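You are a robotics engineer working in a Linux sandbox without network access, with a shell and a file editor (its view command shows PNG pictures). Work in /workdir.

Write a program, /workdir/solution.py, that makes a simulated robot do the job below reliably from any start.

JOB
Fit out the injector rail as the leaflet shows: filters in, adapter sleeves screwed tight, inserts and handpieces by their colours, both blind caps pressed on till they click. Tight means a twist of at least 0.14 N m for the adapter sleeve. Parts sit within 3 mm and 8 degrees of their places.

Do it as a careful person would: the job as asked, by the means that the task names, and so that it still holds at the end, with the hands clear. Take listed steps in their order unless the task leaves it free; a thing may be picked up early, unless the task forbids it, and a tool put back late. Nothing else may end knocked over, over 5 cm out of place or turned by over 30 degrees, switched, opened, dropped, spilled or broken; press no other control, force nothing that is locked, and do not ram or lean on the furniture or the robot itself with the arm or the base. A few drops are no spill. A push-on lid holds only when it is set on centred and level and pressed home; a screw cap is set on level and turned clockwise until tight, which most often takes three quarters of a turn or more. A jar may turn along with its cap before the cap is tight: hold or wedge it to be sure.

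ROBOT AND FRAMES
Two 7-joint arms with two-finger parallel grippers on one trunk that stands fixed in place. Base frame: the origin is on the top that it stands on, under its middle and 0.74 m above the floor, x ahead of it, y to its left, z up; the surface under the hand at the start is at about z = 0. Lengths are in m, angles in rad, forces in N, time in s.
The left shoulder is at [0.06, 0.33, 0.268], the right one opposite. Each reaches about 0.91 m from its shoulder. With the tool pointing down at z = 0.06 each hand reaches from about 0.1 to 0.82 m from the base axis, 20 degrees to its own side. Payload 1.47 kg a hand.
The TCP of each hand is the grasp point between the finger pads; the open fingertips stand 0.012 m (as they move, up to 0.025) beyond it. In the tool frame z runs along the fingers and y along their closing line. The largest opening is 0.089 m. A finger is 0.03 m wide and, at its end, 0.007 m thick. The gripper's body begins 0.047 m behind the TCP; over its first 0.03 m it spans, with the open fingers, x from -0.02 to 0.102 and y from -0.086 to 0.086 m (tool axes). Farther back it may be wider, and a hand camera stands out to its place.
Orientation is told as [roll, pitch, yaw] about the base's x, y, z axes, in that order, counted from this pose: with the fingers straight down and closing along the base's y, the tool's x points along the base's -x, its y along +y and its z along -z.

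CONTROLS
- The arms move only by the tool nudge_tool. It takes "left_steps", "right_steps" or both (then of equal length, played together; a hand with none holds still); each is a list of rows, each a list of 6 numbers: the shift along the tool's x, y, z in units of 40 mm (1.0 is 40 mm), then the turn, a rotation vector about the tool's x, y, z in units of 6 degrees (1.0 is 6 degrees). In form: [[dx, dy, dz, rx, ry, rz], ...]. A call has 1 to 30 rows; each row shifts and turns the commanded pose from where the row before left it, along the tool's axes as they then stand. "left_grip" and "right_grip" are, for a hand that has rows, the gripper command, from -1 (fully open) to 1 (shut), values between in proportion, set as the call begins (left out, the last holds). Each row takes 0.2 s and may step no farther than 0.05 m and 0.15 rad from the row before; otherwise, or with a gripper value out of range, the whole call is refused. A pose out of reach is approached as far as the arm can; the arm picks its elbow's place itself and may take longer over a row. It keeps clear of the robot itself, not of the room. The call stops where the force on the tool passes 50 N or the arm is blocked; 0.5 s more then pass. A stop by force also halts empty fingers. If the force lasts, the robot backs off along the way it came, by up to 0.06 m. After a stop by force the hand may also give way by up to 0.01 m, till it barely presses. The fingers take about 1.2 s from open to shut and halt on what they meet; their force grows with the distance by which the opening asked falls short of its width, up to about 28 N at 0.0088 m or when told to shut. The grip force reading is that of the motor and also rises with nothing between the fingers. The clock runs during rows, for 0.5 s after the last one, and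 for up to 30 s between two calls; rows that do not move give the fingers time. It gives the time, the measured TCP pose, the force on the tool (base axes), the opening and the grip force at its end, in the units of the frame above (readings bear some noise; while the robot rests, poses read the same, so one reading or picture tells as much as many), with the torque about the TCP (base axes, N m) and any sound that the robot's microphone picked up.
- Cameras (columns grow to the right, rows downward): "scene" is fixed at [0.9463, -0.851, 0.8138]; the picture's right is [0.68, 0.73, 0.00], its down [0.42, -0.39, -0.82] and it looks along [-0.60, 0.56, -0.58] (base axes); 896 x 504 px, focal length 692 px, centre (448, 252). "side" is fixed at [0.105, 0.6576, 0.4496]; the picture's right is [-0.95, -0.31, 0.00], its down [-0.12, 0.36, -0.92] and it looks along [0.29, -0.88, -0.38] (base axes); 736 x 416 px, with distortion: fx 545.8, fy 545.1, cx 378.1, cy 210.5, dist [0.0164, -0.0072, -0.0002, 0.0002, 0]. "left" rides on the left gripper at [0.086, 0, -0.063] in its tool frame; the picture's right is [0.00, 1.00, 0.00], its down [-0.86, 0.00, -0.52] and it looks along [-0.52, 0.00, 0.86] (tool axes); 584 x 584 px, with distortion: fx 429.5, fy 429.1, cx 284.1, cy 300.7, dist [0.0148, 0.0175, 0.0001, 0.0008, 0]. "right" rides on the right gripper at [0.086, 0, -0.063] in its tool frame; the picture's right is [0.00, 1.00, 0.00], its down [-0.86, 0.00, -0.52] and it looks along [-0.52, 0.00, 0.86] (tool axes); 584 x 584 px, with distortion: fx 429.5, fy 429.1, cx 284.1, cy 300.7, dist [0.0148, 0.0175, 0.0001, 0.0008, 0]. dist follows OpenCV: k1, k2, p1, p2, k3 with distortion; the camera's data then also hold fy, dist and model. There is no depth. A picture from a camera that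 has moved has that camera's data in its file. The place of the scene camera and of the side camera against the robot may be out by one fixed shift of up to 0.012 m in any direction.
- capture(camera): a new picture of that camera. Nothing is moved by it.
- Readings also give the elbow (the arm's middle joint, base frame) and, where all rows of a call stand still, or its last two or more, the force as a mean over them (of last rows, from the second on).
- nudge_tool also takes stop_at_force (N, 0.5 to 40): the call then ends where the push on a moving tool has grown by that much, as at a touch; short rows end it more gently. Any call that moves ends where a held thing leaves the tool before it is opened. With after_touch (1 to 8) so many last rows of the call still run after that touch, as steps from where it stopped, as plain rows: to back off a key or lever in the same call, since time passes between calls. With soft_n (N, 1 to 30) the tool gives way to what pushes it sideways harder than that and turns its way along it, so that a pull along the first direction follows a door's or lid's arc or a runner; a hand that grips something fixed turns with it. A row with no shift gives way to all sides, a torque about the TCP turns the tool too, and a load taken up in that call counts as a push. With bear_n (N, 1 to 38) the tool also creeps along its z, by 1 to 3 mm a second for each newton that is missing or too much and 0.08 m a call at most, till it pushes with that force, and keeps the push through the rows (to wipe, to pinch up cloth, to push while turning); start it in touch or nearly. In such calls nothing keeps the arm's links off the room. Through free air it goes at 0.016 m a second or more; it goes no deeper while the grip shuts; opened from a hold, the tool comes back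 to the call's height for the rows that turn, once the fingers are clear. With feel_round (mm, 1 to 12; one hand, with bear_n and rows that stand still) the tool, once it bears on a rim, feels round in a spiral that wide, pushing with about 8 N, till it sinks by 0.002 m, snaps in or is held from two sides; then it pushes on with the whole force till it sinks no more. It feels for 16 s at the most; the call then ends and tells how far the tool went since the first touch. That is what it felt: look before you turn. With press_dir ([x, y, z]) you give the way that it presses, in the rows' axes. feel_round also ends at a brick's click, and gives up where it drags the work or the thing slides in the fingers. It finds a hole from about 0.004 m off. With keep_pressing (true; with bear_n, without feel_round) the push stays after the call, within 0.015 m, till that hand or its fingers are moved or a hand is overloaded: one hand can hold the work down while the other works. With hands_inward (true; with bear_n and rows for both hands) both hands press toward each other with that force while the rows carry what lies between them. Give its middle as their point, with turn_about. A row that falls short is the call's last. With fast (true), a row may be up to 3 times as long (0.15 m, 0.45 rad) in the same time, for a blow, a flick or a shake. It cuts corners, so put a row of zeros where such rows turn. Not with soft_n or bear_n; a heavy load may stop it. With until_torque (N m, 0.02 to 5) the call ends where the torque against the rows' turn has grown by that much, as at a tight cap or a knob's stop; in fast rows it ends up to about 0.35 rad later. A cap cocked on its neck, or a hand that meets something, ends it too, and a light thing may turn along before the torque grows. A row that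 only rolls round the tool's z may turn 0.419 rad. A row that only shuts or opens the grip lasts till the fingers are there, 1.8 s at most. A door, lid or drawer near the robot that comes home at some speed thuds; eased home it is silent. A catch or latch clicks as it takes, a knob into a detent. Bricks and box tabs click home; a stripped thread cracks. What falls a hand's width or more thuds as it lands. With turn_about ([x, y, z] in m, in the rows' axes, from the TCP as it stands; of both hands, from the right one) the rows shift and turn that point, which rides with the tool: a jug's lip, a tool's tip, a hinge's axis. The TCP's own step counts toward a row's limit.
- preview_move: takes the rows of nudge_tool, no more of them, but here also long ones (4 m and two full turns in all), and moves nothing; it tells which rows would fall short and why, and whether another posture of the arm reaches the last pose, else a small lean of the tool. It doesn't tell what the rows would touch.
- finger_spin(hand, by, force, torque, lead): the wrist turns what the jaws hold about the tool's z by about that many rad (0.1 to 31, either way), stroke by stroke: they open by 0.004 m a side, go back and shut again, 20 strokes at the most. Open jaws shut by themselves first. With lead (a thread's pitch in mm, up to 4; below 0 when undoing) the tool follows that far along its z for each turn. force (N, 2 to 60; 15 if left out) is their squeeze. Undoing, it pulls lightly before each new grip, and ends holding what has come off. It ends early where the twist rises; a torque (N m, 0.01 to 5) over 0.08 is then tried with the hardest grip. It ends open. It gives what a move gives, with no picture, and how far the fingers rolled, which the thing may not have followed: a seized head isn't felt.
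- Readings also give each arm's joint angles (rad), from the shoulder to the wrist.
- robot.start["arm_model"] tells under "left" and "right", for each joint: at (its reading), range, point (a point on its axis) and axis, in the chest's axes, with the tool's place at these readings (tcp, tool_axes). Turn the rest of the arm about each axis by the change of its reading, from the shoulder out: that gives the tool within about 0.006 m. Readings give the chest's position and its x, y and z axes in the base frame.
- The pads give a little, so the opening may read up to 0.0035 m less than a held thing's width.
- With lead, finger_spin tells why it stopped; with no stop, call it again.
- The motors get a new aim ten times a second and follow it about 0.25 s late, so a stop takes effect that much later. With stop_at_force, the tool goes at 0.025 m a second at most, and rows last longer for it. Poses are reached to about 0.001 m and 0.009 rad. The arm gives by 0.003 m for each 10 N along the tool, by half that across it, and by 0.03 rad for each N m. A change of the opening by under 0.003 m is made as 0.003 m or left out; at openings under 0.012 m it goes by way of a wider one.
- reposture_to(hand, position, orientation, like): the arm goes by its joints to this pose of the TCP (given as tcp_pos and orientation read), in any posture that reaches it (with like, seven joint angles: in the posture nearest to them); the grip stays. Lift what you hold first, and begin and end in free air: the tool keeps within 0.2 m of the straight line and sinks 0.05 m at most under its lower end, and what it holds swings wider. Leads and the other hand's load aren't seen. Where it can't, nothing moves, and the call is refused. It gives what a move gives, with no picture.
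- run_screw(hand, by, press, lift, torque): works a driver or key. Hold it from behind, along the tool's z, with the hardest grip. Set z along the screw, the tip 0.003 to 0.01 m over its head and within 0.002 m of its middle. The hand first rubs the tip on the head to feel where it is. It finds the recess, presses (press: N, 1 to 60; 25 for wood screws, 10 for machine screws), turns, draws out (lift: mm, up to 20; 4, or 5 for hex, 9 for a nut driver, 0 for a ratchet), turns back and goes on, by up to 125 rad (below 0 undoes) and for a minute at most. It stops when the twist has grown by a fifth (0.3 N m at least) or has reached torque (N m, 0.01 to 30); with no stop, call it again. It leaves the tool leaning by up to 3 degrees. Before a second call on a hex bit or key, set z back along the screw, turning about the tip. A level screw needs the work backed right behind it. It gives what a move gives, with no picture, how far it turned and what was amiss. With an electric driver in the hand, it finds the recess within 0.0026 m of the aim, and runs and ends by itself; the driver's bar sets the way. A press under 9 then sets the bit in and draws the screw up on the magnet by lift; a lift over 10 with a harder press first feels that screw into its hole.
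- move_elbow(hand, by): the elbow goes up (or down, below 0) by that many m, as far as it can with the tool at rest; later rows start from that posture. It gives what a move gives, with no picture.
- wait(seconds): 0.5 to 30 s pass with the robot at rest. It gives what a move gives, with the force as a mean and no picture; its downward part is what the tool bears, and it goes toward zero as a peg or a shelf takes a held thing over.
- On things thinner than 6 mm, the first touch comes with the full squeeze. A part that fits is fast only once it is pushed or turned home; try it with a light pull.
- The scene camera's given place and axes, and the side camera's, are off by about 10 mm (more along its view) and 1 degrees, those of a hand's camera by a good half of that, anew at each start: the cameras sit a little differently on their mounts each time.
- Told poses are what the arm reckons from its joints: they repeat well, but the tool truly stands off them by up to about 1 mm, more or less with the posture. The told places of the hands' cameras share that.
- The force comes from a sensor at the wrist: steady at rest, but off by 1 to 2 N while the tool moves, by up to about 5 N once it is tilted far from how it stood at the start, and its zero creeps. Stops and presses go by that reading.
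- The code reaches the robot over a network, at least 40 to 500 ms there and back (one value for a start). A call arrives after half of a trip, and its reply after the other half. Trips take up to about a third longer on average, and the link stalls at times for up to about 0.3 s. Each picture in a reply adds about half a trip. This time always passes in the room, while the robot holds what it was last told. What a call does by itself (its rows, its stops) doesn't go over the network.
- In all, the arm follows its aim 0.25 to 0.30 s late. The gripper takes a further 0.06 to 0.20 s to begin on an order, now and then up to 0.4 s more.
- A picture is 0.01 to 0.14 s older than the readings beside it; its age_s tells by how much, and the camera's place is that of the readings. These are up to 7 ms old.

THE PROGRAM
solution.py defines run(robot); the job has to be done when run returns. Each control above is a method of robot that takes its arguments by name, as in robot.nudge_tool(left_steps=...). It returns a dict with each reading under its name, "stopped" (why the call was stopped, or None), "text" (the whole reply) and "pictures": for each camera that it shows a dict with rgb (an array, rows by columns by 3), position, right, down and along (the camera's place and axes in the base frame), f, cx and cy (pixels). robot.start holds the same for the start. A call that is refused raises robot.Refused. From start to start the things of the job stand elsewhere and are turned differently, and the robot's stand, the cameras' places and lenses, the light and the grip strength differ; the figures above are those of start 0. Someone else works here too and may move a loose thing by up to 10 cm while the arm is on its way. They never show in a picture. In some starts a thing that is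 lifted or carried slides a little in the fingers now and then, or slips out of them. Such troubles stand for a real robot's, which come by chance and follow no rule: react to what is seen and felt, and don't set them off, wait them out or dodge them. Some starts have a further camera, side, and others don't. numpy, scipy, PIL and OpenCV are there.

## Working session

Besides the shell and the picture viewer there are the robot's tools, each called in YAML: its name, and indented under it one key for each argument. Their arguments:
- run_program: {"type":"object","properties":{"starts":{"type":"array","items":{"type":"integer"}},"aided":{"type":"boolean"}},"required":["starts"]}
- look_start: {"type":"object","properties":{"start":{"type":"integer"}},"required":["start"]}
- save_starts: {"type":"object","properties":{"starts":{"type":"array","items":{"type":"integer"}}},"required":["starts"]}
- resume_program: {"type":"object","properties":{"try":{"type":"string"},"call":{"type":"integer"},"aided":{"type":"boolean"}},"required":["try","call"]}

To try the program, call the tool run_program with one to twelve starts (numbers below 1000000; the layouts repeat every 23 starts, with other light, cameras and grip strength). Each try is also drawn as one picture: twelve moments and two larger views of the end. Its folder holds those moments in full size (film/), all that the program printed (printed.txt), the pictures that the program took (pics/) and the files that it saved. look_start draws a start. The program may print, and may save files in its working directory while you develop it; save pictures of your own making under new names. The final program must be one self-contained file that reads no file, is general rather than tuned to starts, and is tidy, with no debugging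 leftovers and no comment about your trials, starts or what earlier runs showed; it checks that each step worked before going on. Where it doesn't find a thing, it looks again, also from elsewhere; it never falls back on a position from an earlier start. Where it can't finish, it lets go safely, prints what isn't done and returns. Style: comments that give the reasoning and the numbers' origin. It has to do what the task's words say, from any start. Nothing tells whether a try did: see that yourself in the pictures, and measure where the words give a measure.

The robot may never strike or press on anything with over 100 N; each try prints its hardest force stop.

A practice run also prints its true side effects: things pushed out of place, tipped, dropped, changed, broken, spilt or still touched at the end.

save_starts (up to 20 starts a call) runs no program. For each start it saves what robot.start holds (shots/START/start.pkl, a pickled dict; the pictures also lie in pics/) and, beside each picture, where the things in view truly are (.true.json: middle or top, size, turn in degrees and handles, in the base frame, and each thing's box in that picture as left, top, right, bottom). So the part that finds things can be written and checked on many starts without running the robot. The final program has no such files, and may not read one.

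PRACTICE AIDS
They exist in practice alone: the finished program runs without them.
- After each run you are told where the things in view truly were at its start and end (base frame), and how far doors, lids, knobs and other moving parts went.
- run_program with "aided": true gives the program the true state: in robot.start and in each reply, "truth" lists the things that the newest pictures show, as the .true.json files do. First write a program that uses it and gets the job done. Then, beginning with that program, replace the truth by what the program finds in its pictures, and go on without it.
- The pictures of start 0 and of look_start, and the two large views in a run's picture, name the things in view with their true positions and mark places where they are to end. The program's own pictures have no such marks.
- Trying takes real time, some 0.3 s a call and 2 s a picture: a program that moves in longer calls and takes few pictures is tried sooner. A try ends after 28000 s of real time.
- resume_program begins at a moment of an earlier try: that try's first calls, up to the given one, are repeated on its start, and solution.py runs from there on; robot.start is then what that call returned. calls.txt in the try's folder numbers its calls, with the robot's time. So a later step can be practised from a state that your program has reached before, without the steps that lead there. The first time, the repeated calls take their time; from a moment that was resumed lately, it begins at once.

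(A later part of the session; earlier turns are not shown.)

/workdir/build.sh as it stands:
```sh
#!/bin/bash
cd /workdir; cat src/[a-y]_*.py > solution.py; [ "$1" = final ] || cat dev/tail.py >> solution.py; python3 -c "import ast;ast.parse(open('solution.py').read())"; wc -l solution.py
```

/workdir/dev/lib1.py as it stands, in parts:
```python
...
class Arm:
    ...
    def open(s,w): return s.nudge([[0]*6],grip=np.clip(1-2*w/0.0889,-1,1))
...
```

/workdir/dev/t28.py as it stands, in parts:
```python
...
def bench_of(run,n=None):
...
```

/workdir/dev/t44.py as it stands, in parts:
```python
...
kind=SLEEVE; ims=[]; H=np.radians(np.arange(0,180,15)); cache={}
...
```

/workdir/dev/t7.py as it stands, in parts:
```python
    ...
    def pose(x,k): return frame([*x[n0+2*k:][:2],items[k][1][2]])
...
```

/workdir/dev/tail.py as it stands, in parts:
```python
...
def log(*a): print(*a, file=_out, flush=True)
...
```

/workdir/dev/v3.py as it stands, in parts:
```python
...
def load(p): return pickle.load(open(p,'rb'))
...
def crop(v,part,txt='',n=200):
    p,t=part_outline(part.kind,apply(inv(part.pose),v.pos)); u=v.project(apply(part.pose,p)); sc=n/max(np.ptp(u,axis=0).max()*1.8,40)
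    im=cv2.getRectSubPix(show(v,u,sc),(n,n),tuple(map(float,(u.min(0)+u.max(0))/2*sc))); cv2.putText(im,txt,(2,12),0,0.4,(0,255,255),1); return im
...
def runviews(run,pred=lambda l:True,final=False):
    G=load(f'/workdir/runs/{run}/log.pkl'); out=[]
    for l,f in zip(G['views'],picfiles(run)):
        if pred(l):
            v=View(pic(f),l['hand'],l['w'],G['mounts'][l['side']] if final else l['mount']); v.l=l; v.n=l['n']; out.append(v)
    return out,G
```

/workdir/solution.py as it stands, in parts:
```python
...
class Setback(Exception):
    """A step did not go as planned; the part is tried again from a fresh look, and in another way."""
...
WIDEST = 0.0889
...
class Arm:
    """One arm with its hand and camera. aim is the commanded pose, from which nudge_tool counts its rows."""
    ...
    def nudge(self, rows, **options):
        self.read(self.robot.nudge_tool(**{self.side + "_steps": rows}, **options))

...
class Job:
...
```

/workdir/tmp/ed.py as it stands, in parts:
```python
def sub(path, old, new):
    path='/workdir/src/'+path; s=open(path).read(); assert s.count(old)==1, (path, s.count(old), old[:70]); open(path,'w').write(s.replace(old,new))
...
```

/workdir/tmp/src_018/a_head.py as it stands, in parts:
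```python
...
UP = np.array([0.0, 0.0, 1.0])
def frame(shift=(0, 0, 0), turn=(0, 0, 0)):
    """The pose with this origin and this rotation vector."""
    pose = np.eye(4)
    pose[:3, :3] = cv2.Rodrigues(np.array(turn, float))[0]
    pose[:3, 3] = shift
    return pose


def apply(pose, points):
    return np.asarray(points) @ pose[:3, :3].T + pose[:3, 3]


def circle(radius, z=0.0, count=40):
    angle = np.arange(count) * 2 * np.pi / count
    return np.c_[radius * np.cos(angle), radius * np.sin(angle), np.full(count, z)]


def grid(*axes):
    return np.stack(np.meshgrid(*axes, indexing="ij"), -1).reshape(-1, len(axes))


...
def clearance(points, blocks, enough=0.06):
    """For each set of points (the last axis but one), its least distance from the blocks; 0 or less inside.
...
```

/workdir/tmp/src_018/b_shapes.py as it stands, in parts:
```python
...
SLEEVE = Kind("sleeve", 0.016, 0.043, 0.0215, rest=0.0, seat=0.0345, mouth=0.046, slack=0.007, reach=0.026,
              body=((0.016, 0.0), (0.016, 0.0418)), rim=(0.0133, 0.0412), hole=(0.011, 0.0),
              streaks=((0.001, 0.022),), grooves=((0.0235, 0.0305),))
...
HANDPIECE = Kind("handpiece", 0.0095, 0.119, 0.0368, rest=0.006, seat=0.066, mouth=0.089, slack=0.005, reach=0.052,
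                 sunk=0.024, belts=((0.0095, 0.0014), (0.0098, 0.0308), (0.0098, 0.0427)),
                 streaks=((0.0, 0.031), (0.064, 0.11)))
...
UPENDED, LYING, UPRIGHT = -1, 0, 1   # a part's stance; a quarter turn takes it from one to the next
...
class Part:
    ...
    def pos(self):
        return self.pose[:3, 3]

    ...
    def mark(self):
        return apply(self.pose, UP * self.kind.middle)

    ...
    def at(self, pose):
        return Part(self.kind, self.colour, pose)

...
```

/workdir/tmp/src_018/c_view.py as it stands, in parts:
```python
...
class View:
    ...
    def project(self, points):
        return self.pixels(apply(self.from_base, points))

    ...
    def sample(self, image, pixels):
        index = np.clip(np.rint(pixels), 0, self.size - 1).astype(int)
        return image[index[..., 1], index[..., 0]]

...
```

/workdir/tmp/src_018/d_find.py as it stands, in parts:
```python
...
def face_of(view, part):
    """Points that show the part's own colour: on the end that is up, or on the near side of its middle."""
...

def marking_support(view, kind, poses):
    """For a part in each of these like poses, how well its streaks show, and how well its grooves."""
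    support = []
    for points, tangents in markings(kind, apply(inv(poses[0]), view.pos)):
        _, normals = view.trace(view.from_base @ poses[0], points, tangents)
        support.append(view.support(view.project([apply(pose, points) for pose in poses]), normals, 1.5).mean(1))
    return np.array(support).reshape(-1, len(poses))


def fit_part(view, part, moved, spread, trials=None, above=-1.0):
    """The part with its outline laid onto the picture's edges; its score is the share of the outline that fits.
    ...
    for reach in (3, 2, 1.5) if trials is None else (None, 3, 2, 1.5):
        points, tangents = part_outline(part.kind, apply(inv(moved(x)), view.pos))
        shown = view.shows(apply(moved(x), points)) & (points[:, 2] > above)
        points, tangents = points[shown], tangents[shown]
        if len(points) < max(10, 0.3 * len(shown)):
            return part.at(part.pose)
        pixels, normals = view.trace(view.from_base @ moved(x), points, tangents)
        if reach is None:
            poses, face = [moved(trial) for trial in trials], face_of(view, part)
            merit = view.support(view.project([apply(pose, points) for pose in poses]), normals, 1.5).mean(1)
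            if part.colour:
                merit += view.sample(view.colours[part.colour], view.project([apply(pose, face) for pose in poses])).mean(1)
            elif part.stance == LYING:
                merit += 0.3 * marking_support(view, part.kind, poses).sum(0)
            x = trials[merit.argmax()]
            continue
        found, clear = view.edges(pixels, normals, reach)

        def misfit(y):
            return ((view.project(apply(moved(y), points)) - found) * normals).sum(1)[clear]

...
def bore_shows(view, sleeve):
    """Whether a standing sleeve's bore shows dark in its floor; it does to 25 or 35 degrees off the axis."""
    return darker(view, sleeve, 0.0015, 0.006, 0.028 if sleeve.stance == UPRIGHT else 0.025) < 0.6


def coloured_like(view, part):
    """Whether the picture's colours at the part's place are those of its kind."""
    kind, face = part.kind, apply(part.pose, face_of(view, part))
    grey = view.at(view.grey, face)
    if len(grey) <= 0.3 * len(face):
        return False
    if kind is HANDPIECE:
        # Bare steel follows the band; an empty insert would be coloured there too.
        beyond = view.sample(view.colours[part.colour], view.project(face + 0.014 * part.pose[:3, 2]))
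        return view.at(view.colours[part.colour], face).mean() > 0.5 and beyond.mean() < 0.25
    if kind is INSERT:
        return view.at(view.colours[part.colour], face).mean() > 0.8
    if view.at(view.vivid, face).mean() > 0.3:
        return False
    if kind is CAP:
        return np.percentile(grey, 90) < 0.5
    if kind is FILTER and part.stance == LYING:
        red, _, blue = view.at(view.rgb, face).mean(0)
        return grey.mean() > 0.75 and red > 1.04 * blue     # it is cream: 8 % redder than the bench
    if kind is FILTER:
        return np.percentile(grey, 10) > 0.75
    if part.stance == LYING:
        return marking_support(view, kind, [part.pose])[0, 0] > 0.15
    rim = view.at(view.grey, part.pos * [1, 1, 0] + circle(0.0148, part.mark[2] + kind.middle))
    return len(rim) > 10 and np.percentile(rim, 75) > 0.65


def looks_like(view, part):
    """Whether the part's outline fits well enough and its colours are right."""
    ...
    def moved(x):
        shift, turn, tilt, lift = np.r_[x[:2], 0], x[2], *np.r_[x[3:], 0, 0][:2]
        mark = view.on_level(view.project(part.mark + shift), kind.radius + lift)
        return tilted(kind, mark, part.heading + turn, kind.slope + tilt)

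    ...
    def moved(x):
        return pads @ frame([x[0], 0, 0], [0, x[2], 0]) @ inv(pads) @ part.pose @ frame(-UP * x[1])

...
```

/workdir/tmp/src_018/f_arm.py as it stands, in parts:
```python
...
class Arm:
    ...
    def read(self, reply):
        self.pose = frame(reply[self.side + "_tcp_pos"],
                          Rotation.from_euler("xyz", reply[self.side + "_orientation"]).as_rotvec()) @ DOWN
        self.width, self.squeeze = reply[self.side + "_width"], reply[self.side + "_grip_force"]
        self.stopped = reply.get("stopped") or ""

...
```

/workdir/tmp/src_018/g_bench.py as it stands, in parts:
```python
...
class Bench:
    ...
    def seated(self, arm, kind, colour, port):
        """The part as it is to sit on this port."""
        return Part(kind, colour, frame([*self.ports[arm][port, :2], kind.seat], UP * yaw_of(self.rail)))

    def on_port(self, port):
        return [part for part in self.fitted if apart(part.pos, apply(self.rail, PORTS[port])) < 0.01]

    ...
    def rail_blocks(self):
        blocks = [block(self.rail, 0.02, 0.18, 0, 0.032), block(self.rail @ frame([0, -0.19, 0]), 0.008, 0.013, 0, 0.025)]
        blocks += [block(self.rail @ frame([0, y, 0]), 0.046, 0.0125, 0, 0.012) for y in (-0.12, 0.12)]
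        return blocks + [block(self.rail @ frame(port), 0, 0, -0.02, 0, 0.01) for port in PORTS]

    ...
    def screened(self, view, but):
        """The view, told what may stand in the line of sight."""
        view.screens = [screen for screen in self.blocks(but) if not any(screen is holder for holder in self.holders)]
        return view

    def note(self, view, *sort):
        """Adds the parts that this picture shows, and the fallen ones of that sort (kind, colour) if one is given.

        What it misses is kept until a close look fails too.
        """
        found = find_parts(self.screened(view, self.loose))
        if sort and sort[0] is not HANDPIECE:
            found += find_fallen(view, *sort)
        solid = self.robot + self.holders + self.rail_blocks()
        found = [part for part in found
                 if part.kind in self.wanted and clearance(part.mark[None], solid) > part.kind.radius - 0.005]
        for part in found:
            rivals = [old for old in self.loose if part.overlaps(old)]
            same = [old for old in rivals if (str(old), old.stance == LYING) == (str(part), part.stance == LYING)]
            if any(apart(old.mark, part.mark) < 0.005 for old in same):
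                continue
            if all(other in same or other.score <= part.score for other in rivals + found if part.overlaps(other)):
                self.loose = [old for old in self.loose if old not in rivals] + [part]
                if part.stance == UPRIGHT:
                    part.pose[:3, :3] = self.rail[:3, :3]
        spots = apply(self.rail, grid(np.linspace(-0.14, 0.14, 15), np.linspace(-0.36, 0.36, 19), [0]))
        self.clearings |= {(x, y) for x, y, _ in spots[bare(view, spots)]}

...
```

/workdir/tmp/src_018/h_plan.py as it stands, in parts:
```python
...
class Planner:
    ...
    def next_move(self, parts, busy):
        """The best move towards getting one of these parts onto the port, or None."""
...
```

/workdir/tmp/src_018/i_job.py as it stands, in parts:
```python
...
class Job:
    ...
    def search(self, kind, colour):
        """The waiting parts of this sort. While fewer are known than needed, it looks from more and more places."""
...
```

```bash
cd /workdir/dev && sed -n '222,230p;394,402p;449,457p' ../runs/018_start114/out.txt | grep look | cut -c1-30; cat > t51.py <<'EOF'
from t28 import *
J,B=bench_of('018_start102',18) if 18 in load('/workdir/runs/018_start102/log.pkl')['snaps'] else bench_of('018_start102')
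V,G=runviews('018_start102',lambda l:l['n'] in (481,483,488,491,524,527,530))
tiles=[]
B.fitted=[p for p in B.fitted if p.kind is not HANDPIECE]
for v in V:
    arm=[a for a in J.arms if a.side==v.l['side']][0]
    for port,c in enumerate(['red','blue','green','yellow'],1):
        p=B.seated(arm,HANDPIECE,c,port); B.screened(v,B.on_port(port))
        span=np.linspace(-.004,.004,9)
        seen=fit_part(v,p,lambda x: frame([*x,0])@p.pose,[.01,.01],grid(span,span),HANDPIECE.mouth-HANDPIECE.seat)
        face=apply(seen.pose,face_of(v,seen))
        b=v.sample(v.colours[c],v.project(face+0.014*UP)).mean()
        print(v.n,c,f'{seen.score:.2f}',(seen.pos-p.pos)[:2].round(4),f'{v.at(v.colours[c],face).mean():.2f} {b:.2f}',looks_like(v,seen))
        if v.n in (481,488,491): tiles.append(crop(v,seen,f'{v.n} {c} {seen.score:.2f}',250))
cv2.imwrite('/workdir/tmp/m0.png',np.vstack([np.hstack(tiles[i:i+4]) for i in range(0,12,4)]))
EOF
python3 t51.py
```

```text
158   look l pose-aim [-0.1  0
162   look l pose-aim [-0.1  0
275   look l pose-aim [-0.1  0
279   look l pose-aim [ 0.1 -0
311   look l pose-aim [-0.3  0
315   look l pose-aim [ 0.  -0
481 red 0.83 [-0.0054 -0.0024] 1.00 0.80 False
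481 blue 0.80 [-0.0011  0.0004] 1.00 0.00 True
481 green 0.57 [-0.002  -0.0006] 0.87 0.00 True
481 yellow 0.90 [-0.0017 -0.    ] 1.00 0.00 True
483 red 0.82 [-0.0005  0.0013] 0.97 0.00 True
483 blue 0.82 [-0.0012  0.0007] 0.93 0.00 True
483 green 0.80 [-0.0064  0.002 ] 1.00 0.63 False
483 yellow 0.98 [-0.0018  0.0002] 1.00 0.00 True
488 red 0.57 [ 0.0002 -0.0004] 0.93 0.00 True
488 blue 0.82 [-0.0003 -0.0013] 0.97 0.00 True
488 green 0.82 [-0.0056 -0.0038] 1.00 0.53 False
488 yellow 0.98 [-0.0005 -0.001 ] 1.00 0.10 True
491 red 0.75 [-0.0003  0.0006] 0.97 0.00 True
491 blue 0.75 [-0.0014  0.0004] 1.00 0.00 True
491 green 0.82 [-0.0063  0.0036] 1.00 0.60 False
491 yellow 0.93 [-0.0021  0.    ] 1.00 0.00 True
524 red 0.00 [0. 0.] nan 0.00 False
524 blue 0.00 [0. 0.] nan 0.00 False
524 green 0.00 [0. 0.] nan 0.00 False
524 yellow 0.00 [0. 0.] nan 0.00 False
527 red 0.64 [0.0008 0.0002] 0.90 0.00 True
527 blue 0.66 [ 0.0002 -0.0008] 0.93 0.00 True
527 green 0.61 [-0.005  -0.0053] 1.00 0.53 False
527 yellow 0.89 [-0.0049 -0.0033] 1.00 1.00 False
530 red 0.86 [-0.0008  0.0009] 1.00 0.00 True
530 blue 0.75 [-0.0016  0.0003] 0.97 0.00 True
530 green 0.82 [-0.001   0.0003] 0.80 0.00 True
530 yellow 0.95 [-0.0021 -0.0003] 1.00 0.00 True/workdir/dev/t51.py:14: RuntimeWarning: Mean of empty slice.
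  print(v.n,c,f'{seen.score:.2f}',(seen.pos-p.pos)[:2].round(4),f'{v.at(v.colours[c],face).mean():.2f} {b:.2f}',looks_like(v,seen))
numpy/_core/_methods.py:144: RuntimeWarning: invalid value encountered in scalar divide
  ret = ret.dtype.type(ret / rcount)
```

View /workdir/tmp/m0.png

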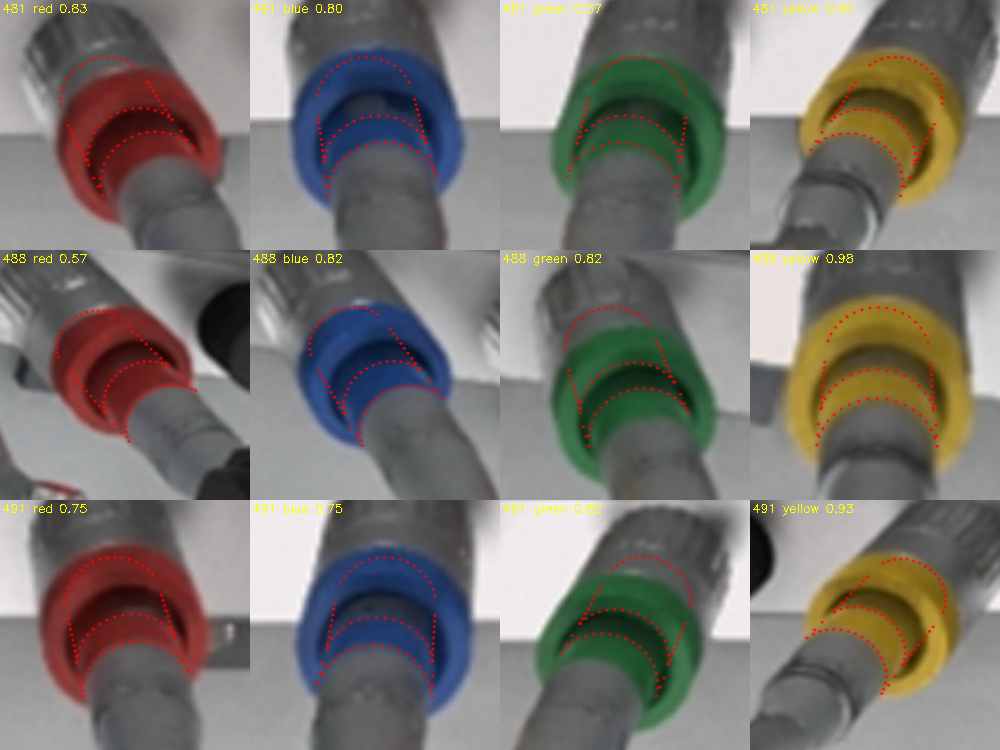

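```bash
cd /workdir/dev && cat > t52.py <<'EOF'
from t28 import *
r='018_start114'
J,B=bench_of(r,5)
import re
L=open(f'/workdir/runs/{r}/out.txt').read().split('\n'); want={}
for a,b in zip(L,L[1:]):
    m=re.match(r'(\d+)\s+look',a); k=re.search(r'locate \(view <sleeve \[\s*(\S+)\s+(\S+)\s+0\.\s*\]',b)
    if m and k: want[int(m[1])]=(float(k[1]),float(k[2]))
V,G=runviews(r,lambda l:l['n'] in want)
tiles=[]
for v in V:
    p=Part(SLEEVE,'',frame([*want[v.n],0])); B.screened(v,B.loose)
    span=np.linspace(-.008,.008,17)
    seen=fit_part(v,p,lambda x: frame([*x,0])@p.pose,[.01,.01],grid(span,span))
    rim=v.at(v.grey, seen.pos * [1, 1, 0] + circle(0.0148, 0.043))
    print(v.n,p.pos,f'{seen.score:.2f}',(seen.pos-p.pos)[:2].round(4),bore_shows(v,seen),coloured_like(v,seen),np.percentile(rim,[25,50,75,90]).round(2),looks_like(v,seen))
    tiles.append(crop(v,seen,f'{v.n} {seen.score:.2f}',200))
tiles+= [tiles[0]*0]*(-len(tiles)%6)
cv2.imwrite('/workdir/tmp/m0.png',np.vstack([np.hstack(tiles[i:i+6]) for i in range(0,len(tiles),6)]))
EOF
python3 t52.py
```

```text
134 [0.4058 0.3033 0.    ] 0.71 [0.0008 0.0011] True True [0.6  0.65 0.67 0.69] True
162 [0.4206 0.4025 0.    ] 0.58 [0.0004 0.    ] True True [0.62 0.79 1.05 1.4 ] True
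192 [0.4652 0.1866 0.    ] 0.16 [ 0.0072 -0.0051] True False [0.55 0.6  0.61 0.8 ] False
209 [0.4928 0.2142 0.    ] 0.17 [-0.0012  0.    ] False False [0.62 0.63 0.64 0.81] False
251 [0.3483 0.389  0.    ] 0.71 [0.0008 0.0006] True True [1.62 1.65 1.69 1.7 ] True
279 [0.4212 0.4028 0.    ] 0.67 [-0.0002  0.0005] False False [0.55 0.58 0.61 0.63] False
287 [0.3009 0.3196 0.    ] 0.69 [0.0008 0.0005] True True [1.63 1.67 1.68 1.7 ] True
315 [0.4208 0.4029 0.    ] 0.66 [0.0003 0.0005] True False [0.53 0.56 0.6  0.63] False
348 [0.4657 0.1867 0.    ] 0.11 [-0.0076 -0.0043] False True [1.04 1.09 1.11 1.12] False
356 [0.4204 0.4026 0.    ] 0.71 [ 0.0006 -0.    ] True True [1.07 1.28 1.55 1.61] True
```

View /workdir/tmp/m0.png

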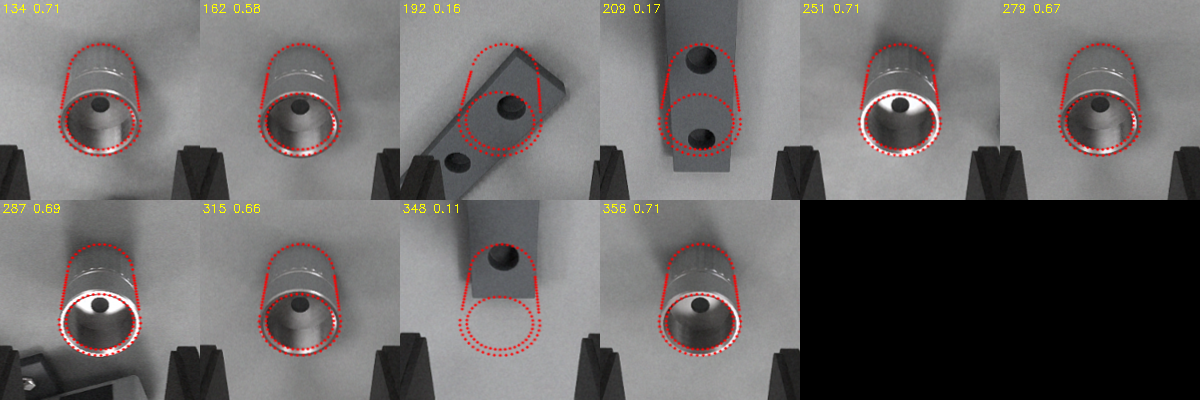

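```bash
cd /workdir/tmp && cat ed.py && cat > e1.py <<'EOF'
from ed import *
sub('d_find','''def marking_support(''','''def colour_support(view, part, poses):
    """For a coloured part in each of these like poses, the share of its face that shows its colour.

    Bare steel follows a handpiece's band, which tells it from the insert under it, so colour there counts against it.
    """
    def share(points):
        return view.sample(view.colours[part.colour], view.project([apply(pose, points) for pose in poses])).mean(1)

    face = face_of(view, part)
    return share(face) - (part.kind is HANDPIECE) * share(face + 0.012 * UP)


def marking_support(''')
sub('d_find','''            poses, face = [moved(trial) for trial in trials], face_of(view, part)
''','''            poses = [moved(trial) for trial in trials]
''')
sub('d_find','''                merit += view.sample(view.colours[part.colour], view.project([apply(pose, face) for pose in poses])).mean(1)
''','''                merit += colour_support(view, part, poses)
''')
sub('d_find','''        # Bare steel follows the band; an empty insert would be coloured there too.
        beyond = view.sample(view.colours[part.colour], view.project(face + 0.014 * part.pose[:3, 2]))
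        return view.at(view.colours[part.colour], face).mean() > 0.5 and beyond.mean() < 0.25
''','''        return colour_support(view, part, [part.pose])[0] > 0.45
''')
sub('d_find','''    return len(rim) > 10 and np.percentile(rim, 75) > 0.65
''','''    # Its rim mirrors the room and is mostly bright; with a good outline it need only be lighter than a cap.
    return len(rim) > 10 and np.percentile(rim, 75) > (0.45 if part.score > 0.5 else 0.65)
''')
sub('g_bench','''        solid = self.robot + self.holders + self.rail_blocks()
        found = [part for part in found
                 if part.kind in self.wanted and clearance(part.mark[None], solid) > part.kind.radius - 0.005]
''','''        found = [part for part in found if part.kind in self.wanted and self.has_room_for(part)]
''')
sub('g_bench','''    def note(self''','''    def has_room_for(self, part):
        """Whether a part can be there at all: holes and screws in the fixed things look much like parts."""
        in_holder = part.stance == UPRIGHT and part.pos[2] > 0.002
        solid = self.robot + self.rail_blocks() + self.holders * (not in_holder)
        return clearance(np.array([[*part.mark[:2], 0.005]]), solid) > part.kind.radius - 0.005

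    def note(self''')
EOF
python3 e1.py && cd ../dev && sed -i 's/^        face=apply.*$/        face=apply(seen.pose,face_of(v,seen))/' t51.py && python3 t51.py 2>/dev/null | awk '{printf "%s %s %s %s | ", $1,$2,$3,$NF} NR%4==0{print ""}'; python3 t52.py | awk '{print $1,$NF}' | tr '\n' ' '; cat ../tmp/drops.py
```

```text
def sub(path, old, new):
    path='/workdir/src/'+path; s=open(path).read(); assert s.count(old)==1, (path, s.count(old), old[:70]); open(path,'w').write(s.replace(old,new))
def between(path, a, b, new):
    path='/workdir/src/'+path; s=open(path).read(); i=s.index(a); j=s.index(b,i) if b else len(s); open(path,'w').write(s[:i]+new+s[j:])
def _work(J):
    for arm in J.arms[::-1]:
        arm.move(raised(arm.aim, max(0.0, 0.36 - arm.aim[2, 3]))); arm.park()
    J.survey_rail(); J.survey_parts(); B = J.bench
    rng = np.random.default_rng(int(abs(J.arms[0].pose[0, 3]) * 1e7))
    middle = list(enumerate(J.colours, start=1))
    steps = [(k, "", p) for k in (FILTER, SLEEVE) for p, _ in middle] + [(CAP, "", 0), (CAP, "", 5)] + [(INSERT, c, p) for p, c in middle]
    _SNAPS[0] = dict(_snap(J), call=J.arms[0].robot.n)
    for kind, colour, port in steps:
        parts = B.waiting(kind, colour)
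        move = parts and J.planner.next_move(parts, port, J.arm)
        if not move: continue
        note = Bench.note; Bench.note = lambda *a: None
        try:
            way = J.take(move); arm = move.arm
            k = int(rng.integers(2, 19)); arm.go(*way[:k])
            arm.move(*way[k:k + 6], **{arm.side + '_grip': 1 - 2 * (2 * kind.radius + 0.006) / WIDEST})
            log('DROP', kind.name, colour, k, arm.pose[:3, 3])
        except Setback as e: log('FAILED', e)
        Bench.note = note
    things = {}
    for spot in grid([0.15, 0.33], [-0.42, -0.21, 0.0, 0.2]):
        if J.look_from(spot, 0.4, 0.0):
            for t in J.arm.robot.truth: things[t['name'], tuple(np.round(t['centre'], 2))] = t
    for t in things.values():
        if any(n in t['name'] for n in ('filter', 'sleeve', 'cap', 'insert')): print(t['name'], t['centre'], t['tilt'], end='; ')
    for t in things.values():
        if any(n in t['name'] for n in ('filter', 'sleeve', 'cap', 'insert')) and t['centre'][2] > 0:
            grips = [tool_pose([*t['centre'][:2], t['centre'][2] + 0.07], y, p) for y in YAWS for p in (0, -0.6, 0.6)]
            grips = [backed(tool_pose(t['centre'], y, p), 0.075) for y in YAWS for p in (0, -0.7, 0.7)]
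            opts = []
            for arm in J.arms:
                c = J.planner.costs(arm, [[g, raised(g, TRAVEL - g[2, 3])] for g in grips], 0.046, []) + rng.random(len(grips)) + 0.5 * (arm is not J.arm)
                opts.append((c.min(), arm, grips[c.argmin()]))
            c, arm, g = min(opts, key=lambda o: o[0])
            if c < 2:
                try:
                    J.bring(arm, raised(g, TRAVEL - g[2, 3])); arm.open_to(0.046); arm.look(); arm.go(g); arm.look()
                except Setback as e: log('FAILED', e)
Job.work = _workTraceback (most recent call last):
  File "/workdir/tmp/e1.py", line 2, in <module>
    sub('d_find','''def marking_support(''','''def colour_support(view, part, poses):
    ~~~^^^^^^^^^^^^^^^^^^^^^^^^^^^^^^^^^^^^^^^^^^^^^^^^^^^^^^^^^^^^^^^^^^^^^^^^^^^^^^
        """For a coloured part in each of these like poses, the share of its face that shows its colour.
        ^^^^^^^^^^^^^^^^^^^^^^^^^^^^^^^^^^^^^^^^^^^^^^^^^^^^^^^^^^^^^^^^^^^^^^^^^^^^^^^^^^^^^^^^^^^^^^^^
    ...<9 lines>...
    
    
    def marking_support(''')
    ^^^^^^^^^^^^^^^^^^^^^^^^
  File "/workdir/tmp/ed.py", line 2, in sub
    path='/workdir/src/'+path; s=open(path).read(); assert s.count(old)==1, (path, s.count(old), old[:70]); open(path,'w').write(s.replace(old,new))
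                                 ~~~~^^^^^^
FileNotFoundError: [Errno 2] No such file or directory: '/workdir/src/d_find'
python3.13: can't open file '/workdir/tmp/t52.py': [Errno 2] No such file or directory
```

```bash
cd /workdir/tmp && sed -i "s#path='/workdir/src/'+path;#path='/workdir/src/'+path.removesuffix('.py')+'.py';#" ed.py && python3 e1.py && cd ../dev && python3 t51.py 2>/dev/null | awk '{printf "%s %s %s %s | ", $1,$2,$3,$NF} NR%4==0{print ""}'; python3 t52.py | awk '{print $1,$NF}' | tr '\n' ' '
```

```text
481 red 0.88 True | 481 blue 0.80 True | 481 green 0.57 True | 481 yellow 0.90 True | 
483 red 0.82 True | 483 blue 0.80 True | 483 green 0.70 True | 483 yellow 0.98 True | 
488 red 0.57 True | 488 blue 0.82 True | 488 green 0.89 True | 488 yellow 0.98 True | 
491 red 0.75 True | 491 blue 0.75 True | 491 green 0.86 True | 491 yellow 0.93 True | 
524 red 0.00 False | 524 blue 0.00 False | 524 green 0.00 False | 524 yellow 0.00 False | 
527 red 0.64 True | 527 blue 0.66 True | 527 green 0.73 True | 527 yellow 0.95 True | 
530 red 0.86 True | 530 blue 0.75 True | 530 green 0.82 True | 530 yellow 0.95 True | 
134 True 162 True 192 False 209 False 251 True 279 True 287 True 315 True 348 False 356 True 
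```

```bash
cd /workdir && cat > dev/dropper.py <<'EOF'

# ---- practice only: lets go of parts in mid-carry, to exercise the recovery ----
_go, _attempt, _D = Arm.go, Job.attempt, dict(rng=None, move=None, seen=set())
def _attempt2(self, move):
    if _D['rng'] is None: _D['rng'] = np.random.default_rng([SEED, int(abs(self.arms[0].mount[0, 3]) * 1e7)])
    key = move.part.kind.name, move.port
    _D['move'] = move if move.port is not None and key not in _D['seen'] else None
    return _attempt(self, move)
def _go2(self, *poses, **options):
    move = _D['move']
    if move and len(poses) > 10:
        _D['move'] = None; _D['seen'].add((move.part.kind.name, move.port))
        if _D['rng'].random() < DROP.get(move.part.kind.name, 0):
            k = int(_D['rng'].integers(1, len(poses) - 3)); _go(self, *poses[:k])
            self.move(*poses[k:k + 3], **{self.side + '_grip': 1 - 2 * (move.width + 0.006) / WIDEST})
            self.nudge([[0.0] * 6] * 3)
            log('DROP', move.part, k, self.pose[:3, 3]); print('DROP', move.part, 'call', self.robot.n)
            raise Setback('dropped')
    _go(self, *poses, **options)
Arm.go, Job.attempt = _go2, _attempt2
EOF
cat > dev/drop.sh <<'EOF'
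#!/bin/bash
# drop.sh SEED 'dict(filter=0.5,...)'
cd /workdir; ./build.sh >/dev/null; echo "SEED, DROP = $1, $2" >> solution.py; cat dev/dropper.py >> solution.py
EOF
chmod +x dev/drop.sh; dev/drop.sh 1 'dict(filter=0.25, sleeve=0.3, cap=0.3, insert=0.25, handpiece=0.5)'; tail -3 solution.py
```

```text
            raise Setback('dropped')
    _go(self, *poses, **options)
Arm.go, Job.attempt = _go2, _attempt2
```

run_program:
  starts: [101,103,104]

```text
start 101: the program ran to its end; ended at 2123 s after 838 calls; force stops 0; side effects: none; picture: runs/019_start101/film.png
truly, at the start (base frame, m): ceramic filter middle [0.395, 0.201, 0.016], turned -90.0 degrees; red insert middle [0.314, -0.364, 0.013], turned -53.0 degrees; red-banded handpiece middle [0.382, -0.389, 0.063], turned -180.0 degrees; ceramic filter middle [0.395, 0.157, 0.016], turned -90.0 degrees; blue insert middle [0.16, -0.311, 0.013], turned -94.0 degrees; blue-banded handpiece middle [0.382, -0.493, 0.066], turned -180.0 degrees; ceramic filter middle [0.395, 0.113, 0.016], turned -90.0 degrees; green insert middle [0.299, -0.466, 0.013], turned -95.0 degrees; green-banded handpiece middle [0.385, -0.337, 0.066], turned -180.0 degrees; ceramic filter middle [0.395, 0.069, 0.016], turned -90.0 degrees; yellow insert middle [0.234, -0.445, 0.013], turned -75.0 degrees; yellow-banded handpiece middle [0.382, -0.441, 0.06], turned -180.0 degrees; adapter sleeve middle [0.376, -0.011, 0.022], turned -96.0 degrees; adapter sleeve middle [0.163, 0.111, 0.022], turned -119.0 degrees; adapter sleeve middle [0.31, 0.041, 0.022], turned -97.0 degrees; adapter sleeve middle [0.31, 0.125, 0.022], turned -76.0 degrees
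truly, at the end (base frame, m): red insert middle [0.265, -0.05, 0.076], turned -51.0 degrees; red-banded handpiece middle [0.261, -0.05, 0.122], turned 180.0 degrees; blue insert middle [0.266, -0.11, 0.076], turned -53.0 degrees; blue-banded handpiece middle [0.262, -0.11, 0.125], turned 180.0 degrees; green insert middle [0.265, -0.17, 0.076], turned -97.0 degrees; green-banded handpiece middle [0.266, -0.17, 0.125], turned 180.0 degrees; yellow insert middle [0.265, -0.23, 0.076], turned 175.0 degrees; yellow-banded handpiece middle [0.261, -0.231, 0.119], turned -168.0 degrees; adapter sleeve middle [0.265, -0.11, 0.056], turned -69.0 degrees; adapter sleeve middle [0.265, -0.23, 0.056], turned -119.0 degrees; adapter sleeve middle [0.265, -0.05, 0.056], turned -97.0 degrees; adapter sleeve middle [0.265, -0.17, 0.056], turned -97.0 degrees; blind cap middle [0.265, -0.29, 0.044], turned -46.0 degrees; blind cap middle [0.265, 0.01, 0.044], turned -95.0 degrees; molar tooth middle [0.287, 0.496, 0.031], turned -90.0 degrees; incisor tooth middle [0.287, 0.552, 0.034], turned -90.0 degrees
DROP filter call 98
filter: it slipped out of the fingers
filter: it is not where it was
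DROP cap call 365
cap: it slipped out of the fingers
cap: it is not where it was
cap: it is not where it was
blue insert: the right arm can't reach all of the way
DROP yellow insert call 553
yellow insert: it slipped out of the fingers
DROP yellow handpiece call 697
yellow handpiece: it slipped out of the fingers
yellow handpiece: it is not where it was
Not done: the red handpiece on port 2

start 103: the program ran to its end; ended at 1733 s after 705 calls; force stops 0; side effects: none; picture: runs/019_start103/film.png
truly, at the start (base frame, m): ceramic filter middle [0.395, 0.2, 0.016], turned -89.0 degrees; red insert middle [0.177, -0.319, 0.013], turned -104.0 degrees; red-banded handpiece middle [0.382, -0.389, 0.063], turned -180.0 degrees; ceramic filter middle [0.395, 0.157, 0.016], turned -90.0 degrees; blue insert middle [0.21, -0.387, 0.013], turned -74.0 degrees; blue-banded handpiece middle [0.382, -0.493, 0.066], turned -180.0 degrees; ceramic filter middle [0.395, 0.113, 0.016], turned -90.0 degrees; green insert middle [0.323, -0.432, 0.013], turned -104.0 degrees; green-banded handpiece middle [0.385, -0.337, 0.066], turned -180.0 degrees; ceramic filter middle [0.395, 0.069, 0.016], turned -90.0 degrees; yellow insert middle [0.221, -0.471, 0.013], turned -121.0 degrees; yellow-banded handpiece middle [0.382, -0.441, 0.06], turned -180.0 degrees; adapter sleeve middle [0.169, 0.062, 0.022], turned -90.0 degrees; adapter sleeve middle [0.242, 0.157, 0.022], turned -62.0 degrees; adapter sleeve middle [0.351, 0.0, 0.022], turned -59.0 degrees; adapter sleeve middle [0.313, 0.074, 0.022], turned -103.0 degrees
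truly, at the end (base frame, m): ceramic filter middle [0.265, -0.229, 0.046], turned -89.0 degrees; red insert middle [0.265, -0.05, 0.076], turned 105.0 degrees; red-banded handpiece middle [0.262, -0.049, 0.122], turned 180.0 degrees; ceramic filter middle [0.265, -0.17, 0.046], turned -90.0 degrees; blue insert middle [0.266, -0.11, 0.076], turned -74.0 degrees; blue-banded handpiece middle [0.262, -0.111, 0.125], turned -180.0 degrees; ceramic filter middle [0.266, -0.11, 0.046], turned -90.0 degrees; green insert middle [0.265, -0.169, 0.076], turned -46.0 degrees; green-banded handpiece middle [0.265, -0.169, 0.125], turned 168.0 degrees; yellow insert middle [0.265, -0.229, 0.076], turned -108.0 degrees; yellow-banded handpiece middle [0.262, -0.23, 0.119], turned -169.0 degrees; adapter sleeve middle [0.265, -0.17, 0.056], turned -90.0 degrees; adapter sleeve middle [0.265, -0.23, 0.056], turned -74.0 degrees; adapter sleeve middle [0.265, -0.11, 0.056], turned 24.0 degrees; adapter sleeve middle [0.265, -0.05, 0.056], turned -93.0 degrees; blind cap middle [0.265, 0.01, 0.044], turned -80.0 degrees
sleeve: it is not where it was
DROP red insert call 311
red insert: it slipped out of the fingers
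green insert: it slipped out of the fingers
DROP green handpiece call 492
green handpiece: it slipped out of the fingers
green handpiece: it is not where it was
DROP yellow handpiece call 597
yellow handpiece: it slipped out of the fingers

start 104: the program ran to its end; ended at 2354 s after 1011 calls; force stops 0; side effects: none; picture: runs/019_start104/film.png
truly, at the start (base frame, m): ceramic filter middle [0.395, 0.201, 0.016], turned -90.0 degrees; red insert middle [0.38, -0.274, 0.013], turned -77.0 degrees; red-banded handpiece middle [0.382, -0.389, 0.063], turned -180.0 degrees; ceramic filter middle [0.395, 0.157, 0.016], turned -90.0 degrees; blue insert middle [0.232, -0.357, 0.013], turned -60.0 degrees; blue-banded handpiece middle [0.382, -0.493, 0.066], turned 180.0 degrees; ceramic filter middle [0.395, 0.113, 0.016], turned -90.0 degrees; green insert middle [0.316, -0.437, 0.013], turned -70.0 degrees; green-banded handpiece middle [0.385, -0.337, 0.066], turned -180.0 degrees; ceramic filter middle [0.395, 0.069, 0.016], turned -90.0 degrees; yellow insert middle [0.114, -0.471, 0.013], turned -94.0 degrees; yellow-banded handpiece middle [0.382, -0.441, 0.06], turned -180.0 degrees; adapter sleeve middle [0.229, 0.028, 0.022], turned -80.0 degrees; adapter sleeve middle [0.149, 0.036, 0.022], turned -94.0 degrees; adapter sleeve middle [0.354, 0.05, 0.022], turned -74.0 degrees; adapter sleeve middle [0.337, 0.193, 0.022], turned -60.0 degrees
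truly, at the end (base frame, m): ceramic filter middle [0.266, -0.23, 0.046], turned -100.0 degrees; red insert middle [0.264, -0.05, 0.076], turned -75.0 degrees; red-banded handpiece middle [0.261, -0.051, 0.122], turned -165.0 degrees; ceramic filter middle [0.265, -0.109, 0.046], turned -90.0 degrees; blue insert middle [0.265, -0.11, 0.076], turned -23.0 degrees; blue-banded handpiece middle [0.267, -0.112, 0.125], turned -50.0 degrees; ceramic filter middle [0.265, -0.05, 0.046], turned -90.0 degrees; green insert middle [0.265, -0.17, 0.076], turned -9.0 degrees; green-banded handpiece middle [0.266, -0.171, 0.125], turned 23.0 degrees; ceramic filter middle [0.266, -0.17, 0.046], turned -90.0 degrees; yellow insert middle [0.265, -0.23, 0.076], turned -97.0 degrees; yellow-banded handpiece middle [0.262, -0.23, 0.119], turned -180.0 degrees; adapter sleeve middle [0.265, -0.17, 0.056], turned -125.0 degrees; adapter sleeve middle [0.265, -0.23, 0.056], turned 83.0 degrees; adapter sleeve middle [0.265, -0.05, 0.056], turned -74.0 degrees; adapter sleeve middle [0.265, -0.11, 0.056], turned -60.0 degrees
 the way
cap: the right arm can't reach all of the way
cap: the left arm can't get there: it found no way there; nothing moved
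cap: the right arm can't reach all of the way
cap: the left arm can't get there: it found no way there; nothing moved
cap: the left arm can't get there: it found no way there; nothing moved
cap: the right arm can't reach all of the way
cap: the right arm can't reach all of the way
cap: the left arm can't get there: it found no way there; nothing moved
cap: the right arm can't reach all of the way
cap: the left arm can't get there: it found no way there; nothing moved
cap: the right arm can't reach all of the way
cap: the left arm can't get there: it found no way there; nothing moved
cap: the right arm can't reach all of the way
cap: the left arm can't get there: it found no way there; nothing moved
cap: the right arm can't reach all of the way
cap: the left arm can't get there: it found no way there; nothing moved
cap: the right arm can't reach all of the way
cap: the right arm can't reach all of the way
cap: the left arm can't get there: it found no way there; nothing moved
cap: the right arm can't reach all of the way
cap: the left arm can't get there: it found no way there; nothing moved
cap: the right arm can't reach all of the way
cap: the left arm can't get there: it found no way there; nothing moved
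cap: the right arm can't reach all of the way
cap: the left arm can't get there: it found no way there; nothing moved
cap: the right arm can't reach all of the way
cap: the left arm can't get there: it found no way there; nothing moved
cap: the right arm can't reach all of the way
cap: the left arm can't get there: it found no way there; nothing moved
cap: the right arm can't reach all of the way
cap: the left arm can't get there: it found no way there; nothing moved
cap: the right arm can't reach all of the way
cap: the left arm can't get there: it found no way there; nothing moved
cap: the right arm can't reach all of the way
cap: the right arm can't reach all of the way
cap: the left arm can't get there: it found no way there; nothing moved
green insert: it slipped out of the fingers
red handpiece: it slipped out of the fingers
red handpiece: it is not where it was
blue handpiece: it slid in the fingers
DROP blue handpiece call 828
blue handpiece: it slipped out of the fingers
DROP green handpiece call 909
green handpiece: it slipped out of the fingers
green handpiece: it slipped out of the fingers
Not done: the cap on port 6
```

```bash
cd /workdir && cat > dev/brief.sh <<'EOF'
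#!/bin/bash
# brief.sh run from to [width]: planning-level lines only
awk -v a=$2 -v b=$3 '$1 ~ /^[0-9]+$/ {n=$1} n>=a && n<=b && /next_move|SETBACK|DROP|search \(|search  |sits \(|see_heading|fell_into|preview|REFUSED|Traceback|note \+ \(</ {print n, $0}' /workdir/runs/$1/out.txt | grep -v "transfer SETBACK.*\(not where\|does not lie\|can't\)" | sed -E 's/ +/ /g; s/\[ /[/g; s/ \]/]/g; s/next_move.*-> Move/Move/; s/ 0\.00//g; s/([0-9]\.[0-9]{3})[0-9]/\1/g; s/ hover [0-9.]+//' | cut -c1-${4:-200}
EOF
chmod +x dev/brief.sh; head -c 1500 runs/019_start104/printed.txt; dev/brief.sh 019_start104 300 480 260 | head -60
```

```text
DROP sleeve call 166
sleeve: it slipped out of the fingers
DROP cap call 335
cap: it slipped out of the fingers
cap: it is not where it was
cap: it is not where it was
cap: the right arm can't reach all of the way
cap: the right arm can't reach all of the way
cap: the left arm can't get there: it found no way there; nothing moved
cap: the right arm can't reach all of the way
cap: the left arm can't get there: it found no way there; nothing moved
cap: the left arm can't get there: it found no way there; nothing moved
cap: the right arm can't reach all of the way
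cap: the right arm can't reach all of the way
cap: the left arm can't get there: it found no way there; nothing moved
cap: the right arm can't reach all of the way
cap: the left arm can't get there: it found no way there; nothing moved
cap: the right arm can't reach all of the way
cap: the left arm can't get there: it found no way there; nothing moved
cap: the right arm can't reach all of the way
cap: the left arm can't get there: it found no way there; nothing moved
cap: the right arm can't reach all of the way
cap: the left arm can't get there: it found no way there; nothing moved
cap: the right arm can't reach all of the way
cap: the right arm can't reach all of the way
cap: the left arm can't get there: it found no way there; nothing moved
cap: the right arm can't reach all of the way
cap: the left arm can't get there: it found no way there; nothing moved
cap: the right arm can't reach all of the way
cap: the left 321 sits ( cap 0) -> True 0.1s
321 search -> (<cap [0.332 -0.088 0.] 1.00> <cap [-0.015 -0.073 0.] 0.85>) 0.0s
321 Move(left <cap [0.332 -0.088 0.] 1.00> y20p0r0 -> <cap [0.264 -0.289 0.034]> y40p0r0 w 0.028) 1.3s
335 DROP cap 1 [0.329 -0.108 0.131]
337 transfer SETBACK it slipped out of the fingers
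343 sits ( cap 545) -> False 0.3s
343 fell_into_place -> False 0.3s
343 search -> (<cap [-0.015 -0.073 0.] 0.85>) 0.0s
343 Move(right <cap [-0.015 -0.073 0.] 0.85> y80p-18r0 -> <cap [0.264 -0.290 0.034]> y120p-18r0 w 0.028) 0.6s
345 note + (<cap [0.099 0.052 0.] 0.81>) - () 1.5s
350 take SETBACK it is not where it was
350 search -> (<cap [0.099 0.052 0.] 0.81>) 0.0s
350 Move(right <cap [0.099 0.052 0.] 0.81> y-140p-10r0 -> <cap [0.264 -0.290 0.034]> y-120p-10r0 w 0.028) 0.7s
353 note + (<cap [0.021 -0.062 0.] 0.81>) - () 1.5s
358 take SETBACK it is not where it was
358 search -> (<cap [0.021 -0.062 0.] 0.81>) 0.0s
358 Move(right <cap [0.021 -0.062 0.] 0.81> y120p-18r-0 -> <cap [0.264 -0.290 0.034]> y-180p-18r-0 w 0.028) 2.9s
362 362 preview right hand would fall short: row 2, 3, 4 (row 2: joint 4, 7 at its end (1 is at the shoulder); short by 0.09 m and 0.0 rad; another posture of the arm reaches the last pose)
363 363 preview right hand would fall short: row 2, 3, 4 (row 2: joint 4, 7 at its end (1 is at the shoulder); short by 0.09 m and 0.0 rad; another posture of the arm reaches the last pose)
364 364 preview right hand would fall short: row 2, 3, 4 (row 2: joint 4, 7 at its end (1 is at the shoulder); short by 0.09 m and 0.0 rad; another posture of the arm reaches the last pose)
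365 365 preview right hand would fall short: row 2, 3, 4 (row 2: joint 4, 7 at its end (1 is at the shoulder); short by 0.09 m and 0.0 rad; another posture of the arm reaches the last pose)
366 366 preview right hand would fall short: row 2, 3, 4 (row 2: joint 4, 7 at its end (1 is at the shoulder); short by 0.09 m and 0.0 rad; another posture of the arm reaches the last pose)
367 367 preview right hand would fall short: row 2, 3, 4 (row 2: joint 4, 7 at its end (1 is at the shoulder); short by 0.09 m and 0.0 rad; another posture of the arm reaches the last pose)
367 take SETBACK the right arm can't reach all of the way
367 search -> (<cap [0.021 -0.062 0.] 0.81>) 0.0s
367 Move(right <cap [0.021 -0.062 0.] 0.81> y120p-18r-0 -> <cap [0.264 -0.290 0.034]> y-80p-18r-0 w 0.028) 3.1s
370 370 preview right hand would fall short: row 2, 3, 4 (row 2: joint 4, 7 at its end (1 is at the shoulder); short by 0.09 m and 0.0 rad; another posture of the arm reaches the last pose)
371 371 preview right hand would fall short: row 2, 3, 4 (row 2: joint 4, 7 at its end (1 is at the shoulder); short by 0.09 m and 0.0 rad; another posture of the arm reaches the last pose)
372 372 preview right hand would fall short: row 2, 3, 4 (row 2: joint 4, 7 at its end (1 is at the shoulder); short by 0.09 m and 0.0 rad; another posture of the arm reaches the last pose)
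373 373 preview right hand would fall short: row 2, 3, 4 (row 2: joint 4, 7 at its end (1 is at the shoulder); short by 0.09 m and 0.0 rad; another posture of the arm reaches the last pose)
374 374 preview right hand would fall short: row 2, 3, 4 (row 2: joint 4, 7 at its end (1 is at the shoulder); short by 0.09 m and 0.0 rad; another posture of the arm reaches the last pose)
375 375 preview right hand would fall short: row 2, 3, 4 (row 2: joint 4, 7 at its end (1 is at the shoulder); short by 0.09 m and 0.0 rad; another posture of the arm reaches the last pose)
375 take SETBACK the right arm can't reach all of the way
375 search -> (<cap [0.021 -0.062 0.] 0.81>) 0.0s
375 Move(left <cap [0.021 -0.062 0.] 0.81> y130p-26r0 -> <cap [0.184 0.060 0.]> y170p-26r0 w 0.028) 3.2s
377 377 reposture_to transfer/take/bring/reposture REFUSED it found no way there; nothing moved
377 take SETBACK the left arm can't get there: it found no way there; nothing moved
377 search -> (<cap [0.021 -0.062 0.] 0.81>) 0.0s
377 Move(right <cap [0.021 -0.062 0.] 0.81> y120p-18r-0 -> <cap [0.264 -0.290 0.034]> y100p-18r-0 w 0.028) 3.2s
381 381 preview right hand would fall short: row 2, 3, 4 (row 2: joint 4, 7 at its end (1 is at the shoulder); short by 0.09 m and 0.0 rad; another posture of the arm reaches the last pose)
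382 382 preview right hand would fall short: row 2, 3, 4 (row 2: joint 4, 7 at its end (1 is at the shoulder); short by 0.09 m and 0.0 rad; another posture of the arm reaches the last pose)
383 383 preview right hand would fall short: row 2, 3, 4 (row 2: joint 4, 7 at its end (1 is at the shoulder); short by 0.09 m and 0.0 rad; another posture of the arm reaches the last pose)
384 384 preview right hand would fall short: row 2, 3, 4 (row 2: joint 4, 7 at its end (1 is at the shoulder); short by 0.09 m and 0.0 rad; another posture of the arm reaches the last pose)
385 385 preview right hand would fall short: row 2, 3, 4 (row 2: joint 4, 7 at its end (1 is at the shoulder); short by 0.09 m and 0.0 rad; another posture of the arm reaches the last pose)
386 386 preview right hand would fall short: row 2, 3, 4 (row 2: joint 4, 7 at its end (1 is at the shoulder); short by 0.09 m and 0.0 rad; another posture of the arm reaches the last pose)
386 take SETBACK the right arm can't reach all of the way
386 search -> (<cap [0.021 -0.062 0.] 0.81>) 0.0s
386 Move(left <cap [0.021 -0.062 0.] 0.81> y130p-26r0 -> <cap [0.264 -0.289 0.034]> y-110p-26r0 w 0.028) 3.3s
388 388 reposture_to transfer/take/bring/reposture REFUSED it found no way there; nothing moved
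388 take SETBACK the left arm can't get there: it found no way there; nothing moved
388 search -> (<cap [0.021 -0.062 0.] 0.81>) 0.0s
388 Move(left <cap [0.021 -0.062 0.] 0.81> y130p-26r0 -> <cap [0.124 0.100 0.]> y130p-26r0 w 0.028) 3.3s
389 389 reposture_to transfer/take/bring/reposture REFUSED it found no way there; nothing moved
389 take SETBACK the left arm can't get there: it found no way there; nothing moved
389 search -> (<cap [0.021 -0.062 0.] 0.81>) 0.0s
389 Move(right <cap [0.021 -0.062 0.] 0.81> y120p-18r-0 -> <cap [0.264 -0.290 0.034]> y-100p-18r-0 w 0.028) 3.3s
393 393 preview right hand would fall short: row 2, 3, 4 (row 2: joint 4, 7 at its end (1 is at the shoulder); short by 0.09 m and 0.0 rad; another posture of the arm reaches the last pose)
394 394 preview right hand would fall short: row 2, 3, 4 (row 2: joint 4, 7 at its end (1 is at the shoulder); short by 0.09 m and 0.0 rad; another posture of the arm reaches the last pose)
395 395 preview right hand would fall short: row 2, 3, 4 (row 2: joint 4, 7 at its end (1 is at the shoulder); short by 0.09 m and 0.0 rad; another posture of the arm reaches the last pose)
396 396 preview right hand would fall short: row 2, 3, 4 (row 2: joint 4, 7 at its end (1 is at the shoulder); short by 0.09 m and 0.0 rad; another posture of the arm reaches the last pose)
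```

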